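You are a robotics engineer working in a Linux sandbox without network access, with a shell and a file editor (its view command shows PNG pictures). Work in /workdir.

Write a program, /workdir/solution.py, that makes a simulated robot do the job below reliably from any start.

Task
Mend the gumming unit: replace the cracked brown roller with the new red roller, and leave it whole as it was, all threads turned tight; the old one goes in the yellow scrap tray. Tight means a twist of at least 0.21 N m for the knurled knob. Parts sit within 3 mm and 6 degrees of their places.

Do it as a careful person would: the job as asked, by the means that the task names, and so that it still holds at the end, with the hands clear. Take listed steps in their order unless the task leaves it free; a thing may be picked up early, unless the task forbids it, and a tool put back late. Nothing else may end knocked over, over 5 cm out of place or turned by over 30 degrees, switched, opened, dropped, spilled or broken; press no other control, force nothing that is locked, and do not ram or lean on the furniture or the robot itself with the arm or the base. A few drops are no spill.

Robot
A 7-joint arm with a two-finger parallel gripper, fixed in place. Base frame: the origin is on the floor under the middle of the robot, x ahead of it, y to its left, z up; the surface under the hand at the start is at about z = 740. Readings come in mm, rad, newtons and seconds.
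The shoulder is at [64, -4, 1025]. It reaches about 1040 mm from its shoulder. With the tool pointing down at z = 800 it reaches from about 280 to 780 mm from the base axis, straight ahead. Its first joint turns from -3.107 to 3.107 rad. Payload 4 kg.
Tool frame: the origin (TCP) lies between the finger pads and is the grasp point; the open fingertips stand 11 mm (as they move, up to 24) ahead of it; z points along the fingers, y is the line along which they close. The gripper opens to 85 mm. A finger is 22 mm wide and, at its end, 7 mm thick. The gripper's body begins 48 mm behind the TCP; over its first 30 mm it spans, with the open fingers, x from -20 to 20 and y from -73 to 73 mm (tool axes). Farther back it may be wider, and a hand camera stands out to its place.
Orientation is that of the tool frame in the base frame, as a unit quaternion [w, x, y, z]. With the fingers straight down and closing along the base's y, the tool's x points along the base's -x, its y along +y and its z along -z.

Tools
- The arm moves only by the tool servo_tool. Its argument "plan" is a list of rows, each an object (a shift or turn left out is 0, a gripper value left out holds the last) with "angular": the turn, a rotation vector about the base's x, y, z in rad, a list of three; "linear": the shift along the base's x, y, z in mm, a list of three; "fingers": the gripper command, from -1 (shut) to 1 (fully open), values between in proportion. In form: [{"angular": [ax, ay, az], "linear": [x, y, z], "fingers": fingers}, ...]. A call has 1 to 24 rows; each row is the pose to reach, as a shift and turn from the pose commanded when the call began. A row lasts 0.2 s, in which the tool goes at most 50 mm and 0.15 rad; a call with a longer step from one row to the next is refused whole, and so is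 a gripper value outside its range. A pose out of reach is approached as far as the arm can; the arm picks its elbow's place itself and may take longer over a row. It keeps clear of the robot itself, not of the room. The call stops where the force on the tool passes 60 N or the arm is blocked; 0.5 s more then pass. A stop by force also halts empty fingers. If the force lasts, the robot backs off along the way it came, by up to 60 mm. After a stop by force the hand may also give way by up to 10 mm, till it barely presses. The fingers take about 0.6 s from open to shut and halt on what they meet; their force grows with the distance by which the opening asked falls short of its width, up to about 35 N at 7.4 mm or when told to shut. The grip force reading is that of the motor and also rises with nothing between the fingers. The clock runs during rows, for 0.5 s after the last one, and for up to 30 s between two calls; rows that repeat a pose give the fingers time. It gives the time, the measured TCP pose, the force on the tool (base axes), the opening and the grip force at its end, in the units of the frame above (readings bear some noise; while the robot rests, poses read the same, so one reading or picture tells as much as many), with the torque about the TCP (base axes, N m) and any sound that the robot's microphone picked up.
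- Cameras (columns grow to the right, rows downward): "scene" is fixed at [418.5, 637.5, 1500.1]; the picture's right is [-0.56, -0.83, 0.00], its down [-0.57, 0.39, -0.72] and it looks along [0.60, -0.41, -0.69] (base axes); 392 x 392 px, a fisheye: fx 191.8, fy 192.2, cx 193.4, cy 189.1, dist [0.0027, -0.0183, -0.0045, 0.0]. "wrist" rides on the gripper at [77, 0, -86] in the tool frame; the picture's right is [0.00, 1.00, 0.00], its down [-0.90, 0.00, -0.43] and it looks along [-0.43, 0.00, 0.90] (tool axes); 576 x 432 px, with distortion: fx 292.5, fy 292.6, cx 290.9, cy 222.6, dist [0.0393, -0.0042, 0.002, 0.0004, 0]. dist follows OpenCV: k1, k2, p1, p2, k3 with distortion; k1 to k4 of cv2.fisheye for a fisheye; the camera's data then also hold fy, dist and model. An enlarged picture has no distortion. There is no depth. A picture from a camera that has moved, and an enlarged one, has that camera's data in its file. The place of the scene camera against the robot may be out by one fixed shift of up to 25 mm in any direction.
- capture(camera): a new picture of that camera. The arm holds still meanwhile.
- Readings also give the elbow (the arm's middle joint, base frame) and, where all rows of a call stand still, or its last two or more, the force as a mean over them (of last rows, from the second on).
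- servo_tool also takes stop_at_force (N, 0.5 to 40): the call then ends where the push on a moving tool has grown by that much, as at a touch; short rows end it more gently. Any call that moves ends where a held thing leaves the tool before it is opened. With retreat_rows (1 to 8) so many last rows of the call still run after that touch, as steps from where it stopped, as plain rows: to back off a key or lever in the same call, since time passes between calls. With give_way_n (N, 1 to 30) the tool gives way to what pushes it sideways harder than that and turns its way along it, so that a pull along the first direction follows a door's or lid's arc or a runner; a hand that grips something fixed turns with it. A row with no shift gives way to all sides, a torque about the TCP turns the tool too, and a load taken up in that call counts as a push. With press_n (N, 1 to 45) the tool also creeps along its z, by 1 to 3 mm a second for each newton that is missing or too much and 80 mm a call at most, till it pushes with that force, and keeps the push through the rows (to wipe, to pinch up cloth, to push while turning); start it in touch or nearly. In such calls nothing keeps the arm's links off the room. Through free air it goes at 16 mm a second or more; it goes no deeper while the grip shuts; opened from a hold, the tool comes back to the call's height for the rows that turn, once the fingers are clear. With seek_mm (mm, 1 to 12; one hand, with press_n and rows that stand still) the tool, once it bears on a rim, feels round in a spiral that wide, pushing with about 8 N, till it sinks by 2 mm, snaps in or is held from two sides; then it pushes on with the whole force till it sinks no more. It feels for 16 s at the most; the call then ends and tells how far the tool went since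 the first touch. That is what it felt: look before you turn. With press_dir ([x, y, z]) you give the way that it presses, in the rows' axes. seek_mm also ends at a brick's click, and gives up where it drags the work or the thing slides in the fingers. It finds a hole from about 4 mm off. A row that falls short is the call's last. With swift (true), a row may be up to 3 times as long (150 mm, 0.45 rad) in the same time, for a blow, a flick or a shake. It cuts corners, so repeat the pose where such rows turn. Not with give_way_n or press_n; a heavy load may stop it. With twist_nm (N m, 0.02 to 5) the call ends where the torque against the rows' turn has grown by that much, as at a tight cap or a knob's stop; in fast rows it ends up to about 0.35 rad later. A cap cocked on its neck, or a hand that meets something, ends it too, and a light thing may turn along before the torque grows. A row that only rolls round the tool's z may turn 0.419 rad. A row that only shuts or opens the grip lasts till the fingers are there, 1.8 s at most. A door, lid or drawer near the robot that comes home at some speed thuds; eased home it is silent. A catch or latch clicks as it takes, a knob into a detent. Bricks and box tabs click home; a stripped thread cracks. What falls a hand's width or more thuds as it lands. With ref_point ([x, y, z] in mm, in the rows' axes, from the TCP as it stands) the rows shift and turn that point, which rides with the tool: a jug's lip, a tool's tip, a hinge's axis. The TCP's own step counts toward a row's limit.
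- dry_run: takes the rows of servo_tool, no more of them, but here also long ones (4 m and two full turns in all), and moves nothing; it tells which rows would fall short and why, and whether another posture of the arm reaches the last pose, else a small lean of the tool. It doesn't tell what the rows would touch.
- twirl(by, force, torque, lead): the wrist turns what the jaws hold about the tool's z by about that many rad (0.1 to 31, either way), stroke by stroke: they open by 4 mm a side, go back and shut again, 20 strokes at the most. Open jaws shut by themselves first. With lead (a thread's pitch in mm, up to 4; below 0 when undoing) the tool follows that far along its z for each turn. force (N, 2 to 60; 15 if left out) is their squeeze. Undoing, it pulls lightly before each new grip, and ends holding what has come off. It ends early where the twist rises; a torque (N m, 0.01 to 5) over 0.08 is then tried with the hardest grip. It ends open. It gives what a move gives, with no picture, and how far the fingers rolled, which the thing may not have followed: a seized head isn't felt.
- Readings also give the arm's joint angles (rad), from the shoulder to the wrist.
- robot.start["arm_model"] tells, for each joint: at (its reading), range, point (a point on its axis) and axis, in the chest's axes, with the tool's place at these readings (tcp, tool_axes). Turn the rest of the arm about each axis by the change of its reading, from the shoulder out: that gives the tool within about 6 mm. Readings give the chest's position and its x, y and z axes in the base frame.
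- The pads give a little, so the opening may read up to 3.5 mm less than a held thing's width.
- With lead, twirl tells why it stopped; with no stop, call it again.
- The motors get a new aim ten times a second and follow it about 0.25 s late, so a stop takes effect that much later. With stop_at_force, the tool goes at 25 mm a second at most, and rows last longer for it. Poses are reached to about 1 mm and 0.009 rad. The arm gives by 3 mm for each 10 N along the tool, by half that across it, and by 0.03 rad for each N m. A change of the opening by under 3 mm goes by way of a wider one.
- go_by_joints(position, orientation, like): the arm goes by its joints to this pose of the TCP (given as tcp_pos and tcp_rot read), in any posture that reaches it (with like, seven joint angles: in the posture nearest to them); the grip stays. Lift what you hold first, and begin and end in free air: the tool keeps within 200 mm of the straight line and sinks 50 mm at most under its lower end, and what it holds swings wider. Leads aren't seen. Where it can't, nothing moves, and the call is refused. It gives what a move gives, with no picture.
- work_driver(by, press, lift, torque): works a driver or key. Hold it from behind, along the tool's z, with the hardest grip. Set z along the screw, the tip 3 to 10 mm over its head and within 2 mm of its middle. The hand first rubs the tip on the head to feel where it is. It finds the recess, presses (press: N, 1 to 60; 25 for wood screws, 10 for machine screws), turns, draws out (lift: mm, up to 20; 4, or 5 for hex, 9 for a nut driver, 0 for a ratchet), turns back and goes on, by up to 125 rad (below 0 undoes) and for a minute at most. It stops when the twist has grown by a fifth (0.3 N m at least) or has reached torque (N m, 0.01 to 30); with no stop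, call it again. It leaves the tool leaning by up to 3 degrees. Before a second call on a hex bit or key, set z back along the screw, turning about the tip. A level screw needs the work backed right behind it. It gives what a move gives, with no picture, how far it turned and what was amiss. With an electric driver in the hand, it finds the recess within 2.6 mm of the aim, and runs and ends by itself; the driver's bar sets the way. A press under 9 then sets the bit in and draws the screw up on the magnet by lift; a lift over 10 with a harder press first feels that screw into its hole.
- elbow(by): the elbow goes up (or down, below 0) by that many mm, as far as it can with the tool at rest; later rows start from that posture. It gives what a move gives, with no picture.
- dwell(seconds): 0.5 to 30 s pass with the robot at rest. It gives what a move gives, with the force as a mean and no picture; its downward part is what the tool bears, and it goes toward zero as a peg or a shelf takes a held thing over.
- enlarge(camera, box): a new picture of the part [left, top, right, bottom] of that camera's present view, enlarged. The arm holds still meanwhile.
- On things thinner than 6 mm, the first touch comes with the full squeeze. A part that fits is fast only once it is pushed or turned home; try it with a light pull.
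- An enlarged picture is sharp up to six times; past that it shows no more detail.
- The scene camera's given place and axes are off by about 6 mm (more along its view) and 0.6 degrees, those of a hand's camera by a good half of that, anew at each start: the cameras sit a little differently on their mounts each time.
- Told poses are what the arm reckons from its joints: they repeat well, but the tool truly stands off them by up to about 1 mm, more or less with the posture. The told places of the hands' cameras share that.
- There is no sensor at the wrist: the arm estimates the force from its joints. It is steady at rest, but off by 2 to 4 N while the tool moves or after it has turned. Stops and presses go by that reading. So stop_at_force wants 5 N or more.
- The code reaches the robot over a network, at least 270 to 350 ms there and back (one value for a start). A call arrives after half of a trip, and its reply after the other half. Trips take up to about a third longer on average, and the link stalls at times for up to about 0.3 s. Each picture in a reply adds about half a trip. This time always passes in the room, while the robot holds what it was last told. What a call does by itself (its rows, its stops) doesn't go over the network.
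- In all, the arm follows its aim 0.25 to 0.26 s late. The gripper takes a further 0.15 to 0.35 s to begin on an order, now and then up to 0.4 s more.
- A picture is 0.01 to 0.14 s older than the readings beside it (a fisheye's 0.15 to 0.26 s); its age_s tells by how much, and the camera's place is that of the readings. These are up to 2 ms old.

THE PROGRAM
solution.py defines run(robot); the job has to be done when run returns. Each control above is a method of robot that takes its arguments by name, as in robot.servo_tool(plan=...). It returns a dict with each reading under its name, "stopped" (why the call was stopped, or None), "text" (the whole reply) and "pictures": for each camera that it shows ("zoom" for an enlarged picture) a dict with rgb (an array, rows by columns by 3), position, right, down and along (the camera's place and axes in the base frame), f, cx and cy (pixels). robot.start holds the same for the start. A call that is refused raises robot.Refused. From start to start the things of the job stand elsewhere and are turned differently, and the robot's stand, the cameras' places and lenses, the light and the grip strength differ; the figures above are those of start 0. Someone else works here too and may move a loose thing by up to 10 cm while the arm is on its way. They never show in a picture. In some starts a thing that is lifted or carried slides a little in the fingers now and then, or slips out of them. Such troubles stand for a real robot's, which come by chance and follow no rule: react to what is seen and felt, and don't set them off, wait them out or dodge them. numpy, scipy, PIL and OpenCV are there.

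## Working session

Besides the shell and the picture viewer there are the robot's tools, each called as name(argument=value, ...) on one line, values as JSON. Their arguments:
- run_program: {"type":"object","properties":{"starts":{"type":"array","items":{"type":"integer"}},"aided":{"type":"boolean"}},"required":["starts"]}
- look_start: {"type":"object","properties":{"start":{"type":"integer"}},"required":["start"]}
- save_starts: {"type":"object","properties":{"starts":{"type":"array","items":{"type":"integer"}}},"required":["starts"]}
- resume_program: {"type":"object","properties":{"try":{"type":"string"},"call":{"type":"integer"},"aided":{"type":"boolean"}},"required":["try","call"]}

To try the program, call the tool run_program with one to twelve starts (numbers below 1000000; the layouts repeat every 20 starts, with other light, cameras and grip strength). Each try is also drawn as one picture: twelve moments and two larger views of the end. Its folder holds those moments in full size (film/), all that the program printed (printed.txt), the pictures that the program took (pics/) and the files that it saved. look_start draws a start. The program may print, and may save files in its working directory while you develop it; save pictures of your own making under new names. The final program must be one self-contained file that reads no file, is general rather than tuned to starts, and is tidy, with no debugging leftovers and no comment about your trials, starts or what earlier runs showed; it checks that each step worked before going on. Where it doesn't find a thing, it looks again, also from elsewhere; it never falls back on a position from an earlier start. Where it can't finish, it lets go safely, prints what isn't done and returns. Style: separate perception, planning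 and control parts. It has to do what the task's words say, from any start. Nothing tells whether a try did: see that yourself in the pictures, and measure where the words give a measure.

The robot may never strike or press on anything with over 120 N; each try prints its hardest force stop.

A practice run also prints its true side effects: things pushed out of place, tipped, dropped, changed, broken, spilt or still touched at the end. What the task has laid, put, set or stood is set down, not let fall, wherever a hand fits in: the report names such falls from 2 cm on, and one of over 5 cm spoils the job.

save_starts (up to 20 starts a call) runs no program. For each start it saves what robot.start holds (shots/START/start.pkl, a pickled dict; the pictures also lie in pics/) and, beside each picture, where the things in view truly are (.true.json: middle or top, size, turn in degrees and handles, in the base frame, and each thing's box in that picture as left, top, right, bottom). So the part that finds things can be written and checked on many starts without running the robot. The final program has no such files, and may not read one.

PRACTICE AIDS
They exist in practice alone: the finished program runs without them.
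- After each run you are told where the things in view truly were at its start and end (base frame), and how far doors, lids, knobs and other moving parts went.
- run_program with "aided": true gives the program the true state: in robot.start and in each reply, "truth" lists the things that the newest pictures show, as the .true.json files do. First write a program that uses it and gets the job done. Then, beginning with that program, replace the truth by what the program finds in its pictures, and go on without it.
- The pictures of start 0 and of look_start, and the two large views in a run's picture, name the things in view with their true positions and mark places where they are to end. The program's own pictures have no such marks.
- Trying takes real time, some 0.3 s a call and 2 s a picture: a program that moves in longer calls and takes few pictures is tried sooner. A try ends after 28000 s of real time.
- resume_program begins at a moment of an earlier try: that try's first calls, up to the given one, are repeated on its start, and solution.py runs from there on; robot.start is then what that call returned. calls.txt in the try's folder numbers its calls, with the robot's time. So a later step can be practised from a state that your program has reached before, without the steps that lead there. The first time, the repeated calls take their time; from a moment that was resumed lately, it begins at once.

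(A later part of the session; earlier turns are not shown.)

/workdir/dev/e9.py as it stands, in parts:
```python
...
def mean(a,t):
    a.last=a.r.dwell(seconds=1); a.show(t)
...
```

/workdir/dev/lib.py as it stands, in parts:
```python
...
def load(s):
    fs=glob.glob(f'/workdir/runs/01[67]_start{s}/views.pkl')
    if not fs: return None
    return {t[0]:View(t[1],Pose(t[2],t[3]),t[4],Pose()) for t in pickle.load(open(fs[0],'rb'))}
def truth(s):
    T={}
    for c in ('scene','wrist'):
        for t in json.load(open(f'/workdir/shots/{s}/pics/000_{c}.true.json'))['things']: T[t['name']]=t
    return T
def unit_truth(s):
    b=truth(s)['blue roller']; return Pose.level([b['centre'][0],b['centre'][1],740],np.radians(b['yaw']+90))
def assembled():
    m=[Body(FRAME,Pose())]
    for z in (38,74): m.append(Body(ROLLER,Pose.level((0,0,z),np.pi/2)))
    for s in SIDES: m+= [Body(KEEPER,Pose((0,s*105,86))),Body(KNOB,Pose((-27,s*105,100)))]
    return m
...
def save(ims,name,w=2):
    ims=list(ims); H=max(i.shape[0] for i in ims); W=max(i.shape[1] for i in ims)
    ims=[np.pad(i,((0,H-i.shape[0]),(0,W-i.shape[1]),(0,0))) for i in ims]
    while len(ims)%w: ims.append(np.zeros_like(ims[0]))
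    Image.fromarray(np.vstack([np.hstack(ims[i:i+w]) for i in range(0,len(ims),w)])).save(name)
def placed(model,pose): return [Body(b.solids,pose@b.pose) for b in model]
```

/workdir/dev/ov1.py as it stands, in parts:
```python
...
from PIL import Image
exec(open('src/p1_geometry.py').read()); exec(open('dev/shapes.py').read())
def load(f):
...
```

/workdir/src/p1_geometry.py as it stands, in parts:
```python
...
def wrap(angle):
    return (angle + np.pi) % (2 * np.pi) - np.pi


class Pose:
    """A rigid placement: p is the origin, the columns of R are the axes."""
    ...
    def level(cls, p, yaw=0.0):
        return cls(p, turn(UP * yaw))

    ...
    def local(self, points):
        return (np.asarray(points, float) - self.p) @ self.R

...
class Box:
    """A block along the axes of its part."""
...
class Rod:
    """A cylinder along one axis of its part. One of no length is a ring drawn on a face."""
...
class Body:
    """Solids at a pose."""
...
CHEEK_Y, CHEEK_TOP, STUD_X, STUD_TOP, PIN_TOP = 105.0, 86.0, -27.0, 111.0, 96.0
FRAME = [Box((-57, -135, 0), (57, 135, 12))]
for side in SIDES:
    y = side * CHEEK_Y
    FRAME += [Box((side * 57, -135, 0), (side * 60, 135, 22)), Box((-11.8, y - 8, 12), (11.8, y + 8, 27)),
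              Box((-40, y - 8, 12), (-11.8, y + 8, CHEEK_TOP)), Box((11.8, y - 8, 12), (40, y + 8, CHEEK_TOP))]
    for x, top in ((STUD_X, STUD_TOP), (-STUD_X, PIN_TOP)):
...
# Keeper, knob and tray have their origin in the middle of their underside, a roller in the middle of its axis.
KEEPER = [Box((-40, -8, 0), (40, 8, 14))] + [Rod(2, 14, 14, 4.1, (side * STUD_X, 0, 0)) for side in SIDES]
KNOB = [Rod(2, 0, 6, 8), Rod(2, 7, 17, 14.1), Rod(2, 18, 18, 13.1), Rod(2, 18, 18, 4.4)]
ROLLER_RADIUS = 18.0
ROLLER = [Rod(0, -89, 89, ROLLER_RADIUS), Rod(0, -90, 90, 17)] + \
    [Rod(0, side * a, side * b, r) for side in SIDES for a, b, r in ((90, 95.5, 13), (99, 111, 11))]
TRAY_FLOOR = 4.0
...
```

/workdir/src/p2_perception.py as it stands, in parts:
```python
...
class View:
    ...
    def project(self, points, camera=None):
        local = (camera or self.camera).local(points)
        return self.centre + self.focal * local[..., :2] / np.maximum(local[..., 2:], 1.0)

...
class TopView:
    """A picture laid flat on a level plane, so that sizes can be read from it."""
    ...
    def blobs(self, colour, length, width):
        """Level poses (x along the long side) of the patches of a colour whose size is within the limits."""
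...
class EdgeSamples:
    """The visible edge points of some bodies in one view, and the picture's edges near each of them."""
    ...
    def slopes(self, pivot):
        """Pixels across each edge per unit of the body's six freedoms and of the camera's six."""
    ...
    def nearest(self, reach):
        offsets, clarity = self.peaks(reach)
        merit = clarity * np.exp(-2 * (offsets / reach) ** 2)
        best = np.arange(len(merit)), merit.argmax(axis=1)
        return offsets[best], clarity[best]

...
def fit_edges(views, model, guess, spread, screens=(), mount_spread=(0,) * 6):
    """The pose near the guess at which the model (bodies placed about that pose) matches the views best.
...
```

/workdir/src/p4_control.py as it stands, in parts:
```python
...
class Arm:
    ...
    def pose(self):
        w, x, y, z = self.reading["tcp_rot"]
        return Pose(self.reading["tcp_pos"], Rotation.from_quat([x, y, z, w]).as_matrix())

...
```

```bash
cd /workdir/dev; cat > t6.py <<'E'
from lib import *
import scipy.sparse as sp
from scipy.sparse.linalg import spsolve
names={id(FRAME):'F',id(ROLLER):'R',id(KEEPER):'K',id(KNOB):'N'}
keys={}; prior=[]
def key(k,p):
    if k not in keys: keys[k]=len(keys); prior.append(p)
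    return keys[k]
I=[];J=[];X=[];Y=[];row=0
for s in range(20):
    V=load(s)
    if not V or s==3: continue
    U=unit_truth(s)
    views=[V[k] for k in ('calA','calB','calC','calD','calE')]
    f=fit_edges(views,assembled(),U,(6,6,2,0,0,0.03),mount_spread=(4,4,6,.012,.012,.012))
    for vi,v in enumerate(views):
        v.camera=v.told@f.mount_shift
        B=placed(assembled(),f.pose)
        for bi,b in enumerate(B):
            for so in b.solids:
                e=EdgeSamples(v,[Body([so],b.pose)],B)
                if len(e.points)<3: continue
                o,c=e.nearest(2.5); k=c>0.6
                if k.sum()<1: continue
                sl=e.slopes(f.pose); loc=b.pose.local(e.points); cols={}
                def dpx(d): return ((v.project(b.pose(loc+0.1*d))-e.pixels)*e.normals).sum(1)*10
                nm=names[id(b.solids)]
                if isinstance(so,Box):
                    for ax in range(3):
                        for val in (so.lo[ax],so.hi[ax]):
                            m=abs(loc[:,ax]-val)<1e-3
                            d=np.zeros_like(loc); d[m,ax]=np.sign(val) if val else 1
                            kk=key((nm,'xyz'[ax],abs(val)),1.0); cols[kk]=cols.get(kk,0)+dpx(d)
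                else:
                    r=(loc-so.centre)-np.outer((loc-so.centre)@so.axis,so.axis)
                    kk=key((nm,'r',so.radius),1.0); cols[kk]=dpx(r/so.radius)
                    for val in {so.start,so.end}:
                        m=abs((loc-so.centre)@so.axis-val)<1e-3
                        kk=key((nm,'end',abs(val)),1.0); cols[kk]=cols.get(kk,0)+dpx(np.outer(m*(np.sign(val) or 1),so.axis))
                at=lambda t:cv2.remap(v.smooth,*(e.pixels+(o+t)[:,None]*e.normals).astype(np.float32).T[:,:,None],cv2.INTER_LINEAR).mean(2)[:,0]
                a,bb=at(-2),at(2)
                cols[key('bias',1.0)]=(a-bb)/(a+bb)
                for j in range(6):
                    if j in(0,1,2,5): cols[key(('u',s,j),(3,3,3,0,0,.02)[j])]=sl[:,j]
                    cols[key(('m',s,j),(5,5,8,.02,.02,.02)[j])]=sl[:,6+j]
                    cols[key(('v',s,vi,j),(.3,.3,.3,.001,.001,.001)[j])]=sl[:,6+j]
                if nm=='R' and bi in (1,2):
                    cols[key(('rz',bi),1.0)]=sl[:,2]
                n=k.sum()
                for kk,val in cols.items(): I.append(np.arange(row,row+n)); J.append(np.full(n,kk)); X.append(val[k])
                Y.append(o[k]); row+=n
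A=sp.csr_matrix((np.concatenate(X),(np.concatenate(I),np.concatenate(J))),shape=(row,len(keys))); Y=np.concatenate(Y); P=sp.diags(1/np.array(prior)**2)
x=np.zeros(len(keys))
for it in range(12):
    r=Y-A@x; w=1/(1+(r/(0.8 if it<4 else 0.4))**2)/ (0.4**2*20)
    H=(A.T@sp.diags(w)@A+P).toarray(); x=np.linalg.solve(H,A.T@(w*Y))
C=np.sqrt(np.diag(np.linalg.inv(H)))
print('med',np.median(abs(Y)),np.median(abs(Y-A@x)))
for k,i in sorted(keys.items(),key=str):
    if k[0] not in 'umv': print(k,'%.2f +- %.2f'%(x[i],C[i]))
print('uz',np.array([x[i] for k,i in keys.items() if k[0]=='u' and k[2]==2]))
vv=np.array([x[i] for k,i in keys.items() if k[0]=='v']).reshape(-1,5,6)*[1,1,1,1e3,1e3,1e3]
print(vv.mean(0)); print(vv.std(0))
E
python3 t6.py
```

```text
med 0.5386583656072617 0.21693966470307913
bias 0.23 +- 0.04
('F', 'x', np.float64(11.8)) -0.04 +- 0.07
('F', 'x', np.float64(40.0)) -0.16 +- 0.03
('F', 'x', np.float64(57.0)) 0.21 +- 0.02
('F', 'x', np.float64(60.0)) -0.24 +- 0.02
('F', 'y', np.float64(113.0)) -1.13 +- 0.48
('F', 'y', np.float64(135.0)) -0.31 +- 0.03
('F', 'y', np.float64(97.0)) 1.19 +- 0.04
('F', 'z', np.float64(0.0)) 0.10 +- 1.00
('F', 'z', np.float64(12.0)) -1.75 +- 0.30
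('F', 'z', np.float64(22.0)) -0.98 +- 0.30
('F', 'z', np.float64(86.0)) -1.33 +- 0.30
('K', 'end', 14) 0.04 +- 0.30
('K', 'r', 4.1) -0.62 +- 0.03
('K', 'x', np.float64(40.0)) 0.04 +- 0.02
('K', 'y', np.float64(8.0)) -0.16 +- 0.01
('K', 'z', np.float64(0.0)) 1.12 +- 0.29
('K', 'z', np.float64(14.0)) 1.22 +- 0.29
('N', 'end', 17) 1.05 +- 0.29
('N', 'end', 18) 1.19 +- 0.29
('N', 'end', 7) 1.23 +- 0.29
('N', 'r', 13.1) -0.11 +- 0.01
('N', 'r', 14.1) -0.10 +- 0.01
('N', 'r', 4.4) -0.07 +- 0.02
('R', 'end', 111) 0.00 +- 1.00
('R', 'end', 89) -0.01 +- 0.02
('R', 'end', 90) -0.03 +- 0.02
('R', 'end', 95.5) 0.35 +- 0.03
('R', 'end', 99) 0.64 +- 0.10
('R', 'r', 11) 0.24 +- 0.10
('R', 'r', 13) -0.07 +- 0.04
('R', 'r', 17) -0.28 +- 0.06
('R', 'r', 18.0) -0.01 +- 0.01
('rz', 1) -2.24 +- 0.38
('rz', 2) 0.56 +- 0.29
uz [ 0.19  0.38  0.66  0.51  0.99  0.77 -1.86  0.66 -0.21 -0.02 -0.33 -0.2  -0.1   0.11  1.01  0.31 -1.13  0.09]
[[-0.03 -0.03  0.13 -0.23 -0.14  0.03]
 [ 0.02  0.08 -0.09 -0.22  0.04 -0.08]
 [-0.04 -0.03 -0.05  0.28  0.07  0.04]
 [ 0.05  0.02 -0.03  0.04 -0.02 -0.13]
 [-0.   -0.03  0.04  0.13  0.04  0.14]]
[[0.1  0.06 0.08 0.27 0.31 0.28]
 [0.05 0.09 0.14 0.31 0.41 0.4 ]
 [0.13 0.07 0.09 0.24 0.27 0.25]
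 [0.06 0.06 0.09 0.28 0.24 0.25]
 [0.09 0.05 0.11 0.2  0.19 0.17]]
```

```bash
cd /workdir; python3 - <<'E'
s=open('src/p1_geometry.py').read()
s=s.replace("FRAME = [Box((-57, -135, 0), (57, 135, 12))]","FRAME = [Box((-57, -135, 0), (57, 135, 10))]")
s=s.replace("""Box((side * 57, -135, 0), (side * 60, 135, 22)), Box((-11.8, y - 8, 12), (11.8, y + 8, 27)),
              Box((-40, y - 8, 12), (-11.8, y + 8, CHEEK_TOP)), Box((11.8, y - 8, 12), (40, y + 8, CHEEK_TOP))]""","""Box((side * 57, -135, 0), (side * 60, 135, 20)), Box((-11.8, y - 7, 10), (11.8, y + 7, 27)),
              Box((-40, y - 7, 10), (-11.8, y + 7, CHEEK_TOP)), Box((11.8, y - 7, 10), (40, y + 7, CHEEK_TOP))]""")
s=s.replace("Rod(2, 14, 14, 4.1,","Rod(2, 14, 14, 3.4,").replace("Rod(2, 7, 17, 14.1), Rod(2, 18, 18, 13.1)","Rod(2, 7, 17, 14), Rod(2, 18, 18, 13)")
open('src/p1_geometry.py','w').write(s)
E
cd dev; python3 t6.py
```

```text
med 0.39817605540156364 0.21081157656195318
bias 0.19 +- 0.04
('F', 'x', np.float64(11.8)) -0.07 +- 0.06
('F', 'x', np.float64(40.0)) -0.11 +- 0.03
('F', 'x', np.float64(57.0)) 0.23 +- 0.02
('F', 'x', np.float64(60.0)) -0.21 +- 0.02
('F', 'y', np.float64(112.0)) -0.76 +- 0.48
('F', 'y', np.float64(135.0)) -0.29 +- 0.03
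('F', 'y', np.float64(98.0)) 0.31 +- 0.04
('F', 'z', np.float64(0.0)) 0.09 +- 1.00
('F', 'z', np.float64(10.0)) -0.53 +- 0.31
('F', 'z', np.float64(20.0)) 0.22 +- 0.31
('F', 'z', np.float64(27.0)) 0.00 +- 1.00
('F', 'z', np.float64(86.0)) 0.38 +- 0.92
('K', 'end', 14) -0.49 +- 0.30
('K', 'r', 3.4) 0.02 +- 0.02
('K', 'x', np.float64(40.0)) 0.03 +- 0.02
('K', 'y', np.float64(8.0)) -0.16 +- 0.01
('K', 'z', np.float64(0.0)) 0.50 +- 0.30
('K', 'z', np.float64(14.0)) 0.57 +- 0.30
('N', 'end', 17) 0.43 +- 0.30
('N', 'end', 18) 0.66 +- 0.30
('N', 'end', 7) 0.62 +- 0.30
('N', 'r', 13) -0.01 +- 0.01
('N', 'r', 14) -0.00 +- 0.01
('N', 'r', 4.4) -0.08 +- 0.02
('R', 'end', 111) -0.00 +- 1.00
('R', 'end', 89) -0.00 +- 0.02
('R', 'end', 90) -0.02 +- 0.02
('R', 'end', 95.5) 0.35 +- 0.03
('R', 'end', 99) 0.74 +- 0.10
('R', 'r', 11) 0.49 +- 0.10
('R', 'r', 13) -0.05 +- 0.03
('R', 'r', 17) -0.27 +- 0.05
('R', 'r', 18.0) -0.01 +- 0.01
('rz', 1) -2.65 +- 0.40
('rz', 2) -0.06 +- 0.30
uz [-0.   -0.26  0.03  0.26  0.32 -0.17 -1.12  0.14 -0.22  1.02 -0.77 -0.34 -0.53 -0.15  0.39  0.34 -1.1  -0.23]
[[-0.03 -0.03  0.14 -0.17 -0.13  0.01]
 [ 0.02  0.09 -0.1  -0.27  0.02 -0.09]
 [-0.04 -0.05 -0.06  0.19  0.11  0.05]
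 [ 0.05  0.03 -0.04  0.04 -0.02 -0.11]
 [-0.   -0.04  0.05  0.2   0.02  0.13]]
[[0.1  0.06 0.08 0.27 0.29 0.31]
 [0.05 0.1  0.14 0.33 0.41 0.4 ]
 [0.13 0.06 0.12 0.33 0.27 0.24]
 [0.06 0.06 0.12 0.27 0.26 0.25]
 [0.09 0.05 0.11 0.2  0.2  0.17]]
```

```bash
cd /workdir; python3 - <<'E'
s=open('src/p1_geometry.py').read()
s=s.replace("Box((-57, -135, 0), (57, 135, 10))","Box((-57.2, -134.7, 0), (57.2, 134.7, 9))").replace("Box((side * 57, -135, 0), (side * 60, 135, 20))","Box((side * 57.2, -134.7, 0), (side * 59.8, 134.7, 19.7))")
s=s.replace("y - 7, 10)","y - 7, 9)").replace("Box((-40, -8, 0), (40, 8, 14))","Box((-40, -7.85, 0), (40, 7.85, 14))").replace("(90, 95.5, 13), (99, 111, 11)","(90, 95.9, 13), (99.5, 111, 11.2)").replace("Rod(2, 18, 18, 4.4)","Rod(2, 18, 18, 4.3)")
open('src/p1_geometry.py','w').write(s)
E
cd dev; cat > t7.py <<'E'
from lib import *
ims=[]
for s in range(20):
    V=load(s)
    if not V: continue
    ims.append(cv2.resize(V['survey1'].rgb,None,fx=.75,fy=.75,interpolation=cv2.INTER_AREA))
save(ims,'/workdir/pics/m.png',4)
E
python3 t7.py
```

```text
(no output)
```

View /workdir/pics/m.png

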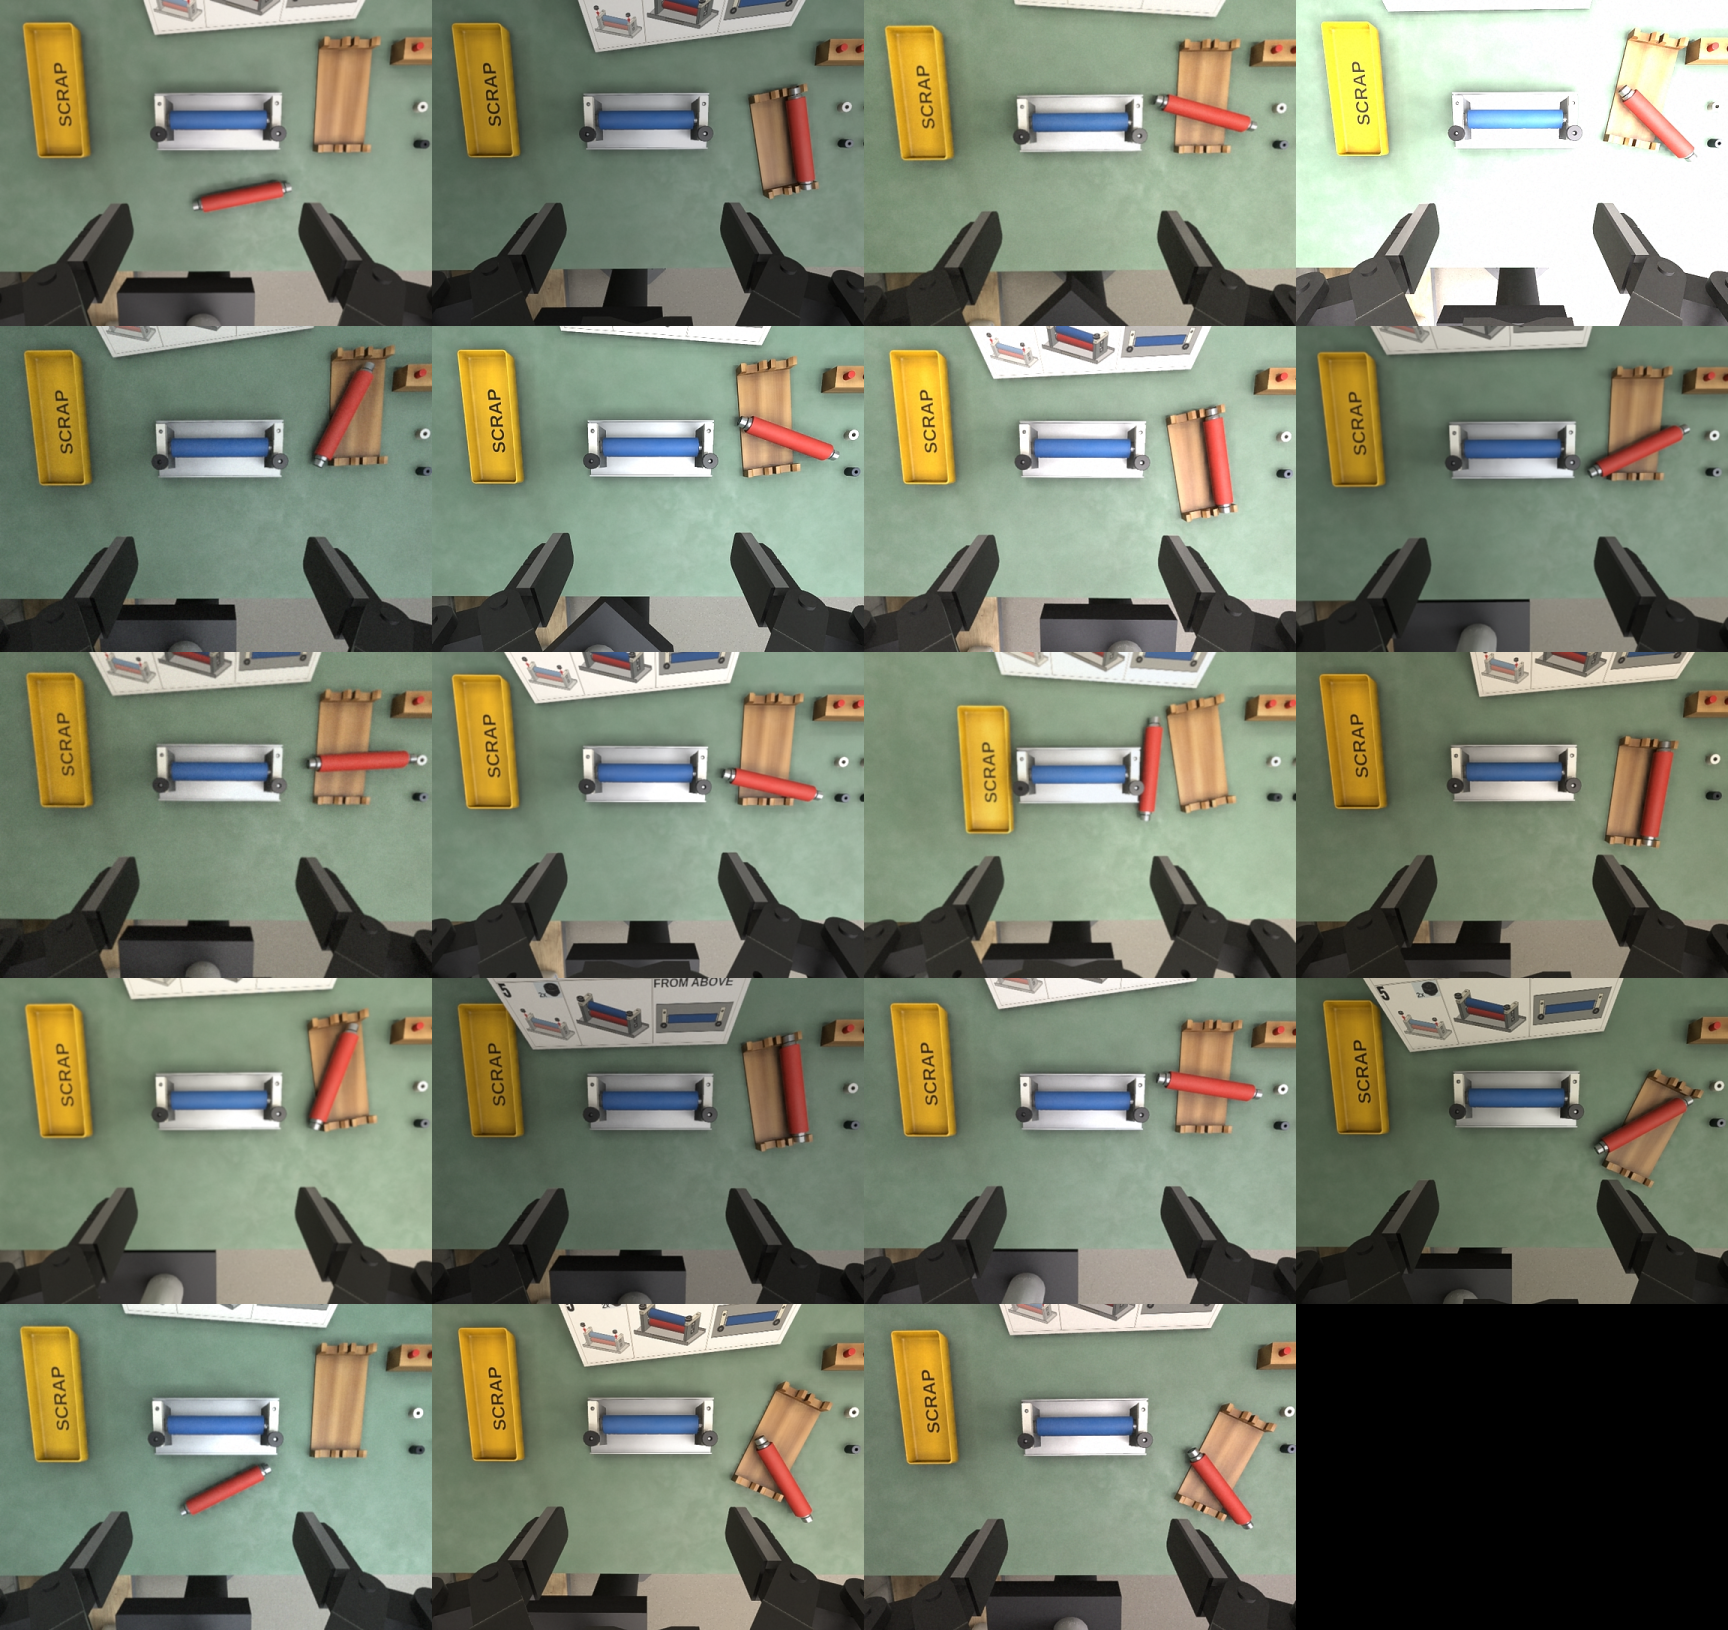

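```bash
cd /workdir/dev; cat > t7.py <<'E'
from lib import *
V=load(3)
save([v.rgb for k,v in V.items() if k!='start'],'/workdir/pics/m.png',3)
for s in range(20):
    V=load(s)
    if not V: continue
    T=truth(s); out=[]
    for tag in ('survey0','survey1'):
      v=V[tag]
      for name,col,z,L,W in (('blue roller','blue',814,(140,215),(22,52)),('red roller','red',762,(140,215),(22,55)),('scrap','yellow',760,(230,330),(80,140))):
        t=time.time(); B=TopView(v,z).blobs(col,L,W); c=np.array(T[name].get('centre',T[name].get('top')))
        out.append(col[0]+':'+','.join('%.0f/%.0f'%(np.linalg.norm((b.p-c)[:2]),np.degrees(wrap(2*(b.yaw-np.radians(T[name]['yaw']+(90 if col=='yellow' else 0))))/2)) for b in B))
    print(s,out,'%.2f'%(time.time()-t))
E
python3 t7.py
```

```text
0 ['b:', 'r:', 'y:10/0', 'b:6/1', 'r:5/1', 'y:11/0'] 0.09
1 ['b:', 'r:', 'y:9/0', 'b:6/0', 'r:5/0', 'y:6/0'] 0.07
2 ['b:7/0', 'r:', 'y:', 'b:3/0', 'r:4/-0', 'y:3/0'] 0.07
3 ['b:', 'r:', 'y:11/0', 'b:2/0', 'r:', 'y:4/0'] 0.07
4 ['b:8/0', 'r:15/1', 'y:4/0', 'b:4/0', 'r:13/0', 'y:6/0'] 0.09
5 ['b:3/0', 'r:12/-0', 'y:3/0', 'b:1/0', 'r:10/-0', 'y:3/0'] 0.07
6 ['b:1/0', 'r:5/-0', 'y:3/0', 'b:1/0', 'r:5/-0', 'y:3/0'] 0.07
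7 ['b:4/0', 'r:9/1', 'y:5/0', 'b:1/0', 'r:7/2', 'y:3/0'] 0.07
8 ['b:8/-2', 'r:', 'y:8/0', 'b:4/0', 'r:12/0', 'y:7/0'] 0.07
9 ['b:14/1', 'r:8/-0', 'y:', 'b:7/0', 'r:3/-1', 'y:7/0'] 0.07
10 ['b:', 'r:', 'y:8/0', 'b:4/0', 'r:10/-0', 'y:1/-1'] 0.07
11 ['b:5/0', 'r:10/0', 'y:', 'b:3/0', 'r:6/-0', 'y:3/0'] 0.07
12 ['b:9/0', 'r:', 'y:5/0', 'b:3/0', 'r:5/0', 'y:5/0'] 0.07
14 ['b:9/0', 'r:', 'y:2/0', 'b:2/0', 'r:5/-0', 'y:1/0'] 0.08
15 ['b:2/0', 'r:7/0', 'y:3/-1', 'b:3/0', 'r:8/0', 'y:3/0'] 0.08
16 ['b:5/0', 'r:8/0', 'y:', 'b:5/0', 'r:12/-0', 'y:5/0'] 0.08
17 ['b:4/0', 'r:6/0', 'y:10/0', 'b:5/0', 'r:6/-0', 'y:9/0'] 0.07
18 ['b:', 'r:7/-0', 'y:', 'b:3/0', 'r:5/-0', 'y:5/0'] 0.07
19 ['b:12/0', 'r:11/0', 'y:5/0', 'b:6/0', 'r:19/-0', 'y:7/0'] 0.09
```

View /workdir/pics/m.png

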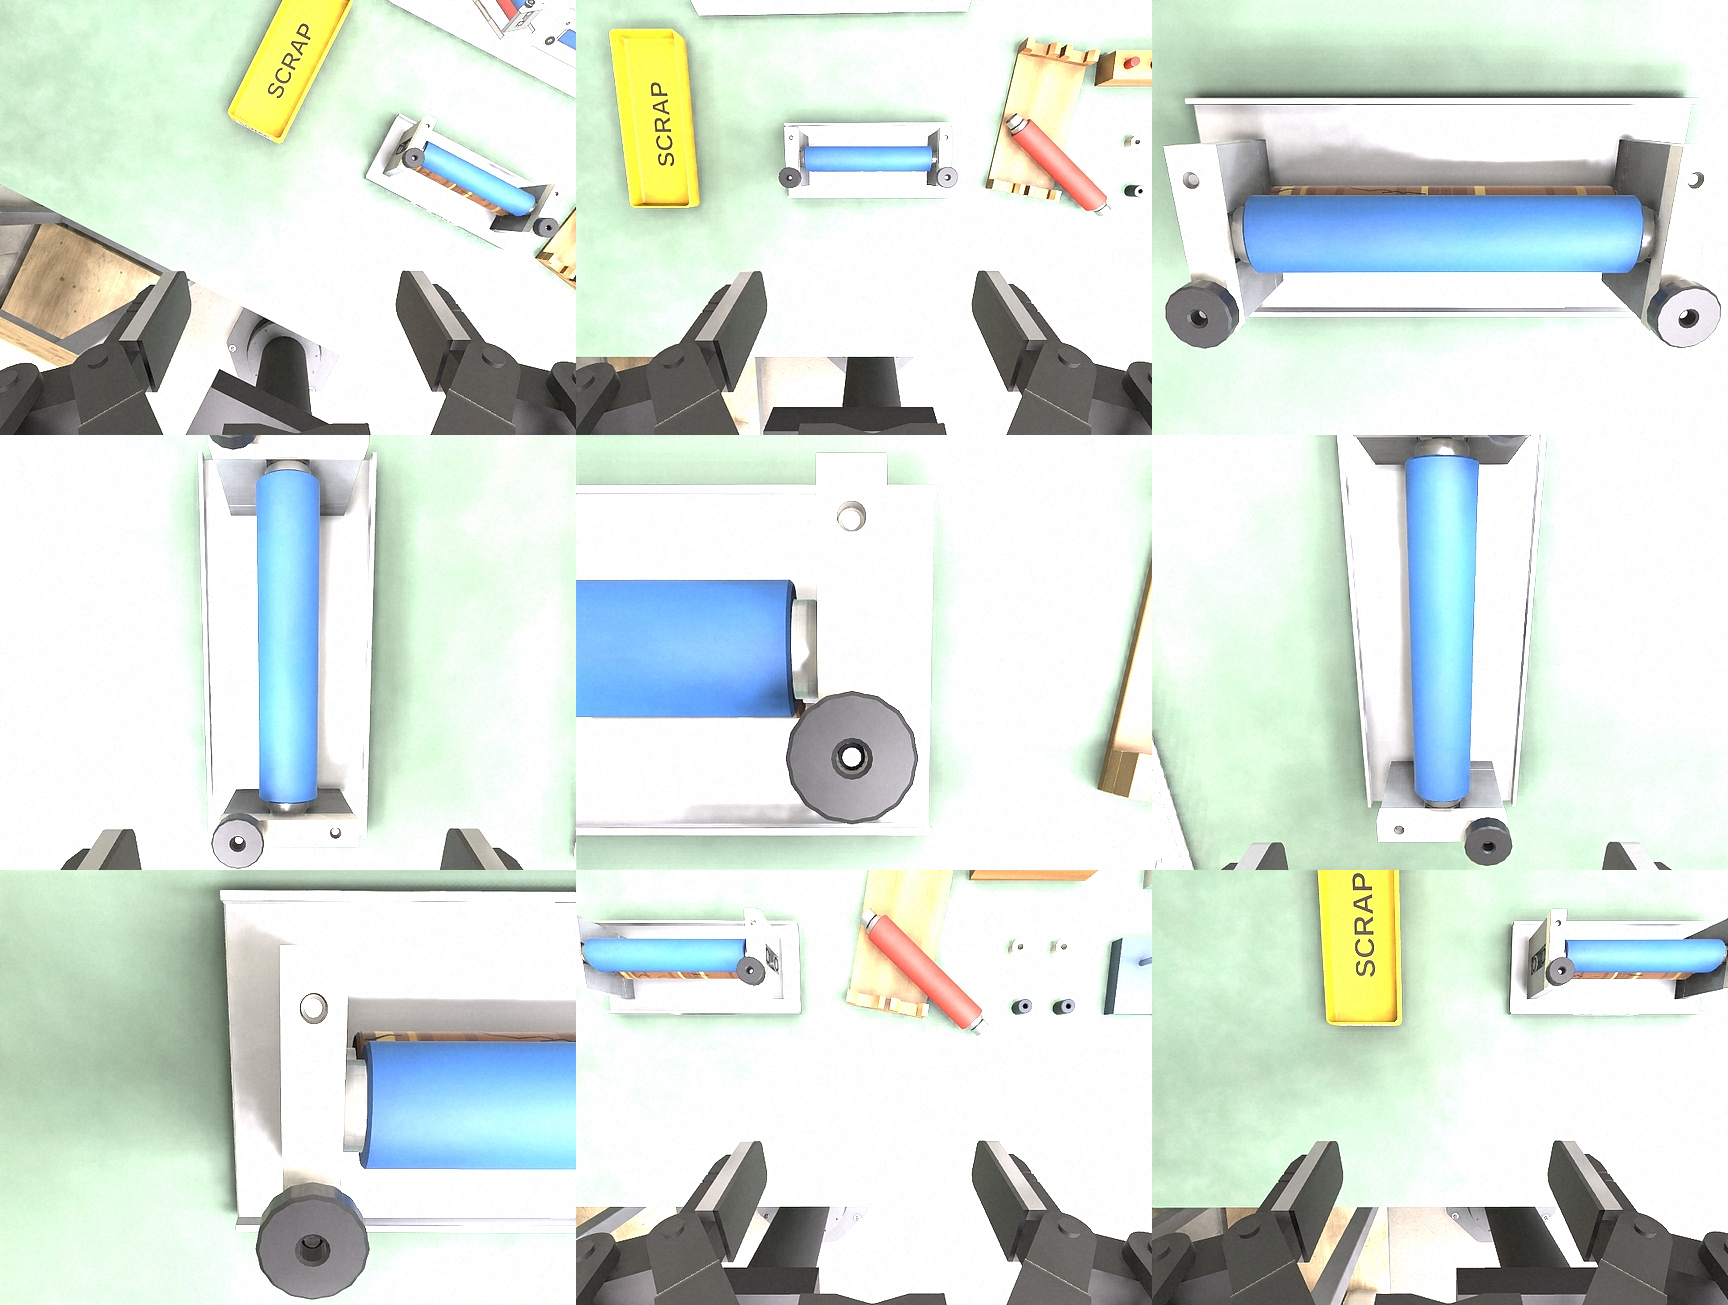

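```bash
cd /workdir/dev; cat > t8.py <<'E'
from lib import *
for s in range(20):
    V=load(s)
    if not V: continue
    T=truth(s); U=unit_truth(s); v=V['survey1']; hsv=cv2.cvtColor(v.smooth/255,cv2.COLOR_RGB2HSV)
    def st(pts,v=v,hsv=hsv):
        p=v.project(np.array(pts)).round().astype(int); p=p[((p>0)&(p<v.size)).all(1)]; h=hsv[p[:,1],p[:,0]]; H=(h[:,0]+60)%360-60
        return '%4.0f..%-4.0f s%.2f-%.2f v%.2f'%(*np.percentile(H,[8,92]),*np.percentile(h[:,1],[8,92]),np.median(h[:,2]))
    g=lambda a,b,z:np.array([(x,y,z) for x in np.linspace(-a,a,15) for y in np.linspace(-b,b,5)])
    P=lambda t,o=0:Pose.level(t.get('centre',t.get('top')),np.radians(t['yaw']+o))
    print('%2d'%s,'R',st(P(T['red roller'])(g(75,8,0))),'|B',st(P(T['blue roller'])(g(75,8,0))),'|Y',st(P(T['scrap'],90)(g(110,30,0)+[0,0,0])),'|bench',st(U(g(40,200,0)+[-160,150,0])),'|K',st(U(g(10,3,100)+[5,105,0])),'|N',st(U(g(3,3,118)+[-27,113,0])))
E
python3 t8.py
```

```text
 0 R    3..4    s0.59-0.69 v0.85 |B  216..217  s0.53-0.61 v0.69 |Y   40..43   s0.76-0.83 v0.79 |bench    9..119  s0.09-0.50 v0.52 |K   34..39   s0.07-0.10 v0.78 |N  -37..7    s0.02-0.04 v0.22
 1 R    3..4    s0.58-0.66 v0.72 |B  216..217  s0.56-0.63 v0.57 |Y   41..44   s0.76-0.83 v0.65 |bench  123..135  s0.14-0.17 v0.47 |K   45..50   s0.05-0.07 v0.68 |N  204..266  s0.01-0.05 v0.17
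 2 R    5..6    s0.58-0.69 v0.95 |B  214..215  s0.50-0.58 v0.74 |Y   41..44   s0.74-0.83 v0.90 |bench  102..110  s0.15-0.18 v0.64 |K   43..50   s0.07-0.10 v0.98 |N   24..55   s0.05-0.06 v0.24
 3 R    6..11   s0.25-0.54 v1.00 |B  185..205  s0.31-0.45 v1.00 |Y   58..60   s0.56-0.68 v1.00 |bench   22..254  s0.00-0.13 v1.00 |K    7..249  s0.00-0.00 v1.00 |N  -60..296  s0.01-0.03 v0.47
 4 R    3..5    s0.62-0.73 v0.61 |B  215..217  s0.56-0.65 v0.63 |Y   43..45   s0.75-0.82 v0.69 |bench  136..145  s0.16-0.19 v0.51 |K   60..86   s0.04-0.05 v0.79 |N  175..208  s0.06-0.09 v0.20
 5 R    3..4    s0.57-0.68 v0.99 |B  216..217  s0.55-0.63 v0.82 |Y   43..45   s0.71-0.81 v0.88 |bench  132..142  s0.16-0.18 v0.67 |K  -26..70   s0.00-0.04 v1.00 |N  168..212  s0.04-0.06 v0.27
 6 R    4..4    s0.51-0.73 v0.99 |B  216..218  s0.52-0.59 v0.87 |Y   42..47   s0.72-0.80 v0.99 |bench  115..127  s0.11-0.14 v0.72 |K  -28..145  s0.00-0.02 v1.00 |N  -52..-20  s0.02-0.03 v0.29
 7 R    4..5    s0.61-0.73 v0.73 |B  215..217  s0.55-0.63 v0.59 |Y   41..43   s0.76-0.84 v0.70 |bench  119..128  s0.15-0.16 v0.48 |K   47..52   s0.07-0.08 v0.81 |N  178..223  s0.02-0.02 v0.18
 8 R    4..5    s0.62-0.71 v0.83 |B  215..216  s0.53-0.62 v0.63 |Y   41..43   s0.78-0.84 v0.73 |bench  106..118  s0.14-0.18 v0.54 |K   43..49   s0.09-0.11 v0.84 |N   54..105  s0.03-0.09 v0.21
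 9 R    3..4    s0.59-0.68 v0.93 |B  216..217  s0.54-0.63 v0.72 |Y   40..43   s0.73-0.82 v0.84 |bench  116..129  s0.13-0.15 v0.59 |K   40..44   s0.07-0.08 v0.85 |N  -34..270  s0.00-0.01 v0.22
10 R    5..9    s0.55-0.68 v0.92 |B  214..215  s0.49-0.58 v0.77 |Y   42..45   s0.67-0.80 v0.90 |bench   97..110  s0.14-0.18 v0.64 |K   48..91   s0.03-0.09 v0.96 |N   23..41   s0.05-0.11 v0.26
11 R    5..6    s0.64-0.78 v0.72 |B  214..216  s0.49-0.59 v0.57 |Y   40..41   s0.78-0.86 v0.72 |bench   91..95   s0.19-0.21 v0.49 |K   38..40   s0.17-0.18 v0.81 |N   29..58   s0.11-0.14 v0.19
12 R    5..6    s0.63-0.73 v0.88 |B  214..215  s0.51-0.58 v0.70 |Y   41..43   s0.77-0.84 v0.86 |bench  101..108  s0.15-0.19 v0.60 |K   44..48   s0.09-0.11 v0.96 |N   38..46   s0.06-0.08 v0.23
14 R    4..5    s0.61-0.76 v0.57 |B  215..217  s0.55-0.63 v0.50 |Y   41..42   s0.77-0.85 v0.58 |bench  115..124  s0.13-0.17 v0.41 |K   40..45   s0.08-0.09 v0.69 |N   -5..276  s0.01-0.04 v0.15
15 R    3..4    s0.60-0.70 v0.89 |B  216..218  s0.54-0.62 v0.70 |Y   41..42   s0.77-0.83 v0.81 |bench  112..125  s0.12-0.15 v0.57 |K   35..38   s0.06-0.09 v0.95 |N  -48..289  s0.02-0.08 v0.23
16 R    5..6    s0.64-0.74 v0.67 |B  214..215  s0.52-0.63 v0.50 |Y   41..42   s0.79-0.87 v0.62 |bench   99..105  s0.19-0.22 v0.43 |K   46..48   s0.15-0.15 v0.71 |N   49..91   s0.08-0.17 v0.16
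17 R    2..4    s0.57-0.66 v0.83 |B  216..217  s0.57-0.64 v0.76 |Y   43..46   s0.72-0.81 v0.81 |bench    4..146  s0.17-0.61 v0.56 |K   89..100  s0.03-0.04 v0.86 |N  195..209  s0.07-0.10 v0.22
18 R    5..5    s0.62-0.73 v0.88 |B  215..217  s0.51-0.59 v0.66 |Y   39..42   s0.76-0.85 v0.82 |bench   93..100  s0.15-0.19 v0.56 |K   37..40   s0.12-0.15 v0.91 |N   30..36   s0.07-0.10 v0.22
19 R    3..5    s0.60-0.75 v0.84 |B  216..219  s0.52-0.61 v0.68 |Y   39..41   s0.75-0.84 v0.83 |bench  102..113  s0.12-0.16 v0.58 |K   30..37   s0.09-0.11 v0.96 |N    2..101  s0.06-0.14 v0.24
```

```bash
cd /workdir; cat dev/base.py | head -120; grep -n "def stroke" -A32 dev/e*.py | head -120
```

```text
import numpy as np, cv2
from scipy.spatial.transform import Rotation as Rot
from PIL import Image
np.set_printoptions(precision=2,suppress=True)
def q2R(q): return Rot.from_quat([q[1],q[2],q[3],q[0]]).as_matrix()
def R2q(R):
    q=Rot.from_matrix(R).as_quat(); return [float(q[3]),float(q[0]),float(q[1]),float(q[2])]
def Rz(a): return Rot.from_rotvec([0,0,a]).as_matrix()
def Ry(a): return Rot.from_rotvec([0,a,0]).as_matrix()
def Rx(a): return Rot.from_rotvec([a,0,0]).as_matrix()
DOWN=np.diag([-1.,1,-1])
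def fing(w): return float(np.clip(w/42.5-1,-1,1))
def proj(c,P):
    d=np.array(P,float)-c['position']; z=d@c['along']
    return np.array([c['cx']+c['f']*(d@c['right'])/z, c['cy']+c['f']*(d@c['down'])/z])
class Arm:
    def __init__(s,robot):
        s.r=robot; s.last=robot.start; s.cp=s.p; s.cR=s.R
    @property
    def p(s): return np.array(s.last['tcp_pos'],float)
    @property
    def R(s): return q2R(s.last['tcp_rot'])
    def show(s,tag=''):
        l=s.last
        print(tag,'t',l['time'],'p',l['tcp_pos'],'F',l['force'],'M',l['moment'],'w',l['gripper_width'],'g',l['grasp_force'],'stop',(l['stopped'] or '')[:60],'j7',l['joint angles'][6])
        ex=[x for x in l['text'].split('\n') if x.split(':')[0] not in('time','tcp_pos','tcp_rot','force','moment','gripper_width','grasp_force','joint angles','elbow','chest position','chest axes',"joints allow a turn about the tool's z of")]
        ex=[x for x in ex if 'mean force' not in x and 'lies on the row' not in x]
        if ex: print('     >>',ex)
    def truth(s,*names):
        r=s.r.capture(camera='wrist')
        for t in r.get('truth',[]):
            if any(n in t['name'] for n in names): print('    T',t['name'],t.get('centre'),t.get('yaw'),t.get('tilt'))
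        return r['pictures']['wrist']
    def rel(s,d=(0,0,0),rv=(0,0,0),f=None,step=40,astep=0.14,hold=0,**kw):
        d=np.array(d,float); rv=np.array(rv,float)
        n=max(1,int(np.ceil(max(np.linalg.norm(d)/step,np.linalg.norm(rv)/astep))))
        done=0
        while done<n:
            m=min(n-done,24-hold)
            rows=[dict(linear=(d*(i+1)/n).tolist(),angular=(rv*(i+1)/n).tolist()) for i in range(m)]
            done+=m
            if done==n: rows+= [dict(rows[-1]) for _ in range(hold)]
            if f is not None:
                for r in rows: r['fingers']=f
            s.last=s.r.servo_tool(plan=rows,**kw)
            if s.last['stopped'] and 'lies on the row' in s.last['stopped'] and np.linalg.norm(d)>0 and np.linalg.norm(rv)<0.02:
                u=d/np.linalg.norm(d); s.cp=s.cp+u*((s.p-s.cp)@u); break
            if s.last['stopped'] or 'press_n' in kw or 'give_way_n' in kw:
                s.cp=s.p; s.cR=s.R; break
            s.cp=s.cp+d*m/n; s.cR=Rot.from_rotvec(rv*m/n).as_matrix()@s.cR
        return s.last
    def move(s,p=None,R=None,**kw):
        d=np.zeros(3) if p is None else np.array(p,float)-s.cp
        rv=np.zeros(3) if R is None else Rot.from_matrix(R@s.cR.T).as_rotvec()
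        return s.rel(d,rv,**kw)
    def fine(s,p,R,n=3,v=False):
        for i in range(n):
            e=np.array(p)-s.p; er=Rot.from_matrix(R@s.R.T).as_rotvec()
            if v: print('  err',e,er*1000)
            if np.linalg.norm(e)<0.25 and np.linalg.norm(er)<0.003: break
            s.rel(e,er,hold=1)
    def sync(s): s.cp=s.p; s.cR=s.R
    def roll(s,ang,**kw):
        return s.rel((0,0,0),s.cR[:,2]*ang,astep=0.41,**kw)
    def grip(s,f): 
        s.last=s.r.servo_tool(plan=[dict(fingers=f)]*2); return s.last
    def joints(s,p,R,like):
        s.last=s.r.go_by_joints(position=[float(x) for x in p],orientation=R2q(R),like=like); s.cp=np.array(p,float); s.cR=R; return s.last
    def cap(s,name=None):
        r=s.r.capture(camera='wrist'); return r['pictures']['wrist']
    def zoom(s,box,cam='wrist'):
        return s.r.enlarge(camera=cam,box=list(box))['pictures']['zoom']
    def zoomat(s,c,P,w):
        u,v=proj(c,P); h=w*0.75
        u=np.clip(u,w/2,576-w/2); v=np.clip(v,h/2,432-h/2)
        return s.zoom([int(u-w/2),int(v-h/2),int(u+w/2),int(v+h/2)])
```

```bash
cd /workdir; cat dev/e5.py | head -70; echo ------; cat dev/e9.py | head -60; echo; cat runs/015_start4/printed.txt | cut -c1-330 | head -40
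```

```text
R0=Rz(np.pi)@DOWN
def undo(a,P):
    a.move([P[0],P[1],920],R0,f=fing(42))
    a.move([P[0],P[1],866],step=15)
    a.roll(-2.4*-1); a.show('wound')
    tot=0
    for i in range(9):
        a.grip(-1); a.show('shut')
        ang=4.8 if i<8 else 2.4
        a.roll(-ang); tot+=ang; a.show('turned %.1f'%(tot/6.283))
        if i==8: break
        a.grip(fing(38))
        a.rel([0,0,0.76]); a.roll(4.8)
    a.truth('knob')
    a.rel([0,0,12],step=2,stop_at_force=12); a.show('pull')
    a.rel([0,0,40]); c=a.truth('knob'); a.zoomat(c,a.p+[0,0,-8],150)
def put(a,P,R,w):
    a.move([P[0],P[1],930],R); a.move([P[0],P[1],P[2]+8])
    a.rel([0,0,-12],step=1,stop_at_force=5); a.show('touch')
    a.grip(fing(w)); a.show('open'); a.rel([0,0,30],step=15); a.sync(); a.move([P[0],P[1],930],R)
def run(robot):
    a=Arm(robot)
    a.joints([500,0,1050],R0,[0,0.3,0,1.5,0,1.3,0]); a.show('j')
    undo(a,[553,15]); put(a,[440,70,766],R0,45); a.truth('knob')
    undo(a,[553,-195]); put(a,[440,130,766],R0,45); a.truth('knob')
------
R0=Rz(np.pi)@DOWN
def mean(a,t):
    a.last=a.r.dwell(seconds=1); a.show(t)
def run(robot):
    a=Arm(robot); a.cp=np.array([553,15,a.p[2]]); a.cR=R0
    a.show('begin')
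    a.grip(fing(38)); a.truth('knob')
    a.rel([0,0,-0.5]); a.roll(-2.2)
    tot=0
    for i in range(10):
        a.grip(-1); a.show('shut')
        r=a.rel([0,0,-0.7],a.cR[:,2]*4.4,astep=0.41,twist_nm=0.15) if 0 else a.roll(4.4,twist_nm=0.2)
        a.show('turned'); a.truth('knob')
        if r['stopped'] and i>5: break
        a.grip(fing(38))
        yaw=Rot.from_matrix(a.cR@R0.T).as_rotvec()[2]
        a.roll(yaw); a.move([553,15,871.3-0.7*(i+1)],R0); a.roll(-2.2)
    mean(a,'held')
    for k in range(3):
        a.roll(0.03); mean(a,'more')
    a.grip(fing(38)); mean(a,'released'); a.truth('knob','frame')
    a.last=robot.twirl(by=2,force=30,torque=0.3,lead=1); a.show('twirl');  a.truth('knob','frame')

twirl t 672.9 p [552.7, 15.2, 863.7] F [-1.0, 1.0, -0.7] M [-0.17, -0.2, 0.16] w 40.5 g 0.0 stop the twist at the wrist rose to the torque asked for j7 -1.578
     >> ['fingers rolled: 9.25', 'strokes: 5', 'stopped: the twist at the wrist rose to the torque asked for']
    T knurled knob [552.0, 15.0, 849.0] 48.0 0
    T knurled knob [439.0, 130.0, 749.0] 94.0 0
    T roller frame [580.0, -90.0, 796.0] -90.0 0
open t 678.3 p [552.6, 15.0, 865.3] F [-1.7, -2.3, 0.5] M [0.6, -0.16, 0.05] w 40.5 g 0.0 stop  j7 -0.529
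open t 679.6 p [552.6, 15.0, 865.2] F [-1.5, -2.3, 0.7] M [0.62, -0.17, 0.03] w 40.5 g 0.1 stop  j7 -0.529
open t 681.0 p [552.5, 15.0, 865.2] F [-1.5, -2.4, 0.7] M [0.59, -0.14, 0.01] w 40.5 g 0.0 stop  j7 -0.529
shut t 682.8 p [552.4, 15.3, 866.2] F [-2.7, 1.2, -0.1] M [0.32, -0.55, 0.13] w 27.5 g 39.6 stop  j7 -0.532
    T knurled knob [552.0, 15.0, 849.0] 48.0 0
    T knurled knob [439.0, 130.0, 749.0] 94.0 0
-0.008  t 684.8 p [552.4, 15.3, 866.2] F [-2.8, -1.4, 1.9] M [0.6, -0.36, 0.32] w 27.5 g 39.9 stop  j7 -0.541
-0.026  t 686.2 p [552.4, 15.3, 866.2] F [-2.5, -2.5, 4.3] M [0.7, -0.31, 0.32] w 27.5 g 39.9 stop  j7 -0.557
-0.048  t 687.7 p [552.4, 15.3, 866.2] F [-2.3, -1.6, 3.3] M [0.4, -0.42, 0.37] w 27.5 g 39.9 stop  j7 -0.574
    T knurled knob [552.0, 15.0, 849.0] 45.0 0
    T knurled knob [439.0, 130.0, 749.0] 94.0 0
    T roller frame [580.0, -90.0, 796.0] -90.0 0
-0.066  t 689.6 p [552.4, 15.3, 866.1] F [-3.4, -0.3, 4.0] M [0.41, -0.4, 0.18] w 27.5 g 40.3 stop  j7 -0.59
-0.088  t 691.1 p [552.4, 15.3, 866.1] F [-3.5, -2.4, 2.8] M [0.57, -0.37, 0.02] w 27.5 g 40.0 stop  j7 -0.606
-0.104  t 692.5 p [552.3, 15.3, 866.1] F [-4.1, 0.9, 1.3] M [0.47, -0.26, 0.22] w 27.5 g 40.3 stop  j7 -0.62
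    T knurled knob [552.0, 15.0, 849.0] 42.0 0
    T knurled knob [439.0, 130.0, 749.0] 94.0 0
    T roller frame [580.0, -90.0, 796.0] -90.0 0
-0.126  t 694.5 p [552.3, 15.2, 866.1] F [-3.8, 1.0, 2.2] M [0.52, -0.21, 0.13] w 27.5 g 39.7 stop  j7 -0.634
-0.144  t 695.9 p [552.4, 15.3, 866.0] F [-2.6, 1.5, 1.1] M [0.45, -0.18, 0.33] w 27.5 g 40.1 stop  j7 -0.653
-0.166  t 697.3 p [552.3, 15.3, 866.0] F [-2.7, 0.9, 2.3] M [0.67, -0.22, 0.31] w 27.5 g 40.0 stop  j7 -0.667
    T knurled knob [552.0, 15.0, 849.0] 41.0 0
    T knurled knob [439.0, 130.0, 749.0] 94.0 0
    T roller frame [580.0, -90.0, 796.0] -90.0 0
-0.188  t 699.3 p [552.4, 15.3, 865.9] F [-3.2, -0.5, 2.3] M [0.79, -0.24, 0.17] w 28.1 g 39.6 stop  j7 -0.684
-0.289  t 700.7 p [552.5, 15.3, 865.8] F [-2.1, -0.4, 0.0] M [0.43, -0.33, 0.35] w 28.1 g 40.2 stop  j7 -0.768
-0.399  t 702.2 p [553.0, 15.2, 865.7] F [-0.4, -0.5, 0.0] M [0.18, -0.03, 0.13] w 27.5 g 39.9 stop  j7 -0.86
    T knurled knob [552.0, 15.0, 849.0] 40.0 0
    T knurled knob [439.0, 130.0, 749.0] 94.0 0
    T roller frame [580.0, -90.0, 796.0] -90.0 0
-0.497  t 704.2 p [553.0, 15.2, 865.7] F [-1.1, -0.7, 0.6] M [0.41, -0.2, 0.16] w 26.9 g 39.9 stop  j7 -0.956
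-0.588  t 705.6 p [553.0, 15.2, 865.7] F [-2.1, -3.1, 1.2] M [0.57, -0.51, 0.49] w 26.9 g 39.7 stop  j7 -1.03
-0.683  t 707.0 p [553.0, 15.1, 865.7] F [-1.6, -2.1, 0.4] M [0.64, -0.6, 0.58] w 26.9 g 40.0 stop  j7 -1.108
    T knurled knob [552.0, 15.0, 849.0] 35.0 0
    T knurled knob [439.0, 130.0, 749.0] 94.0 0
```

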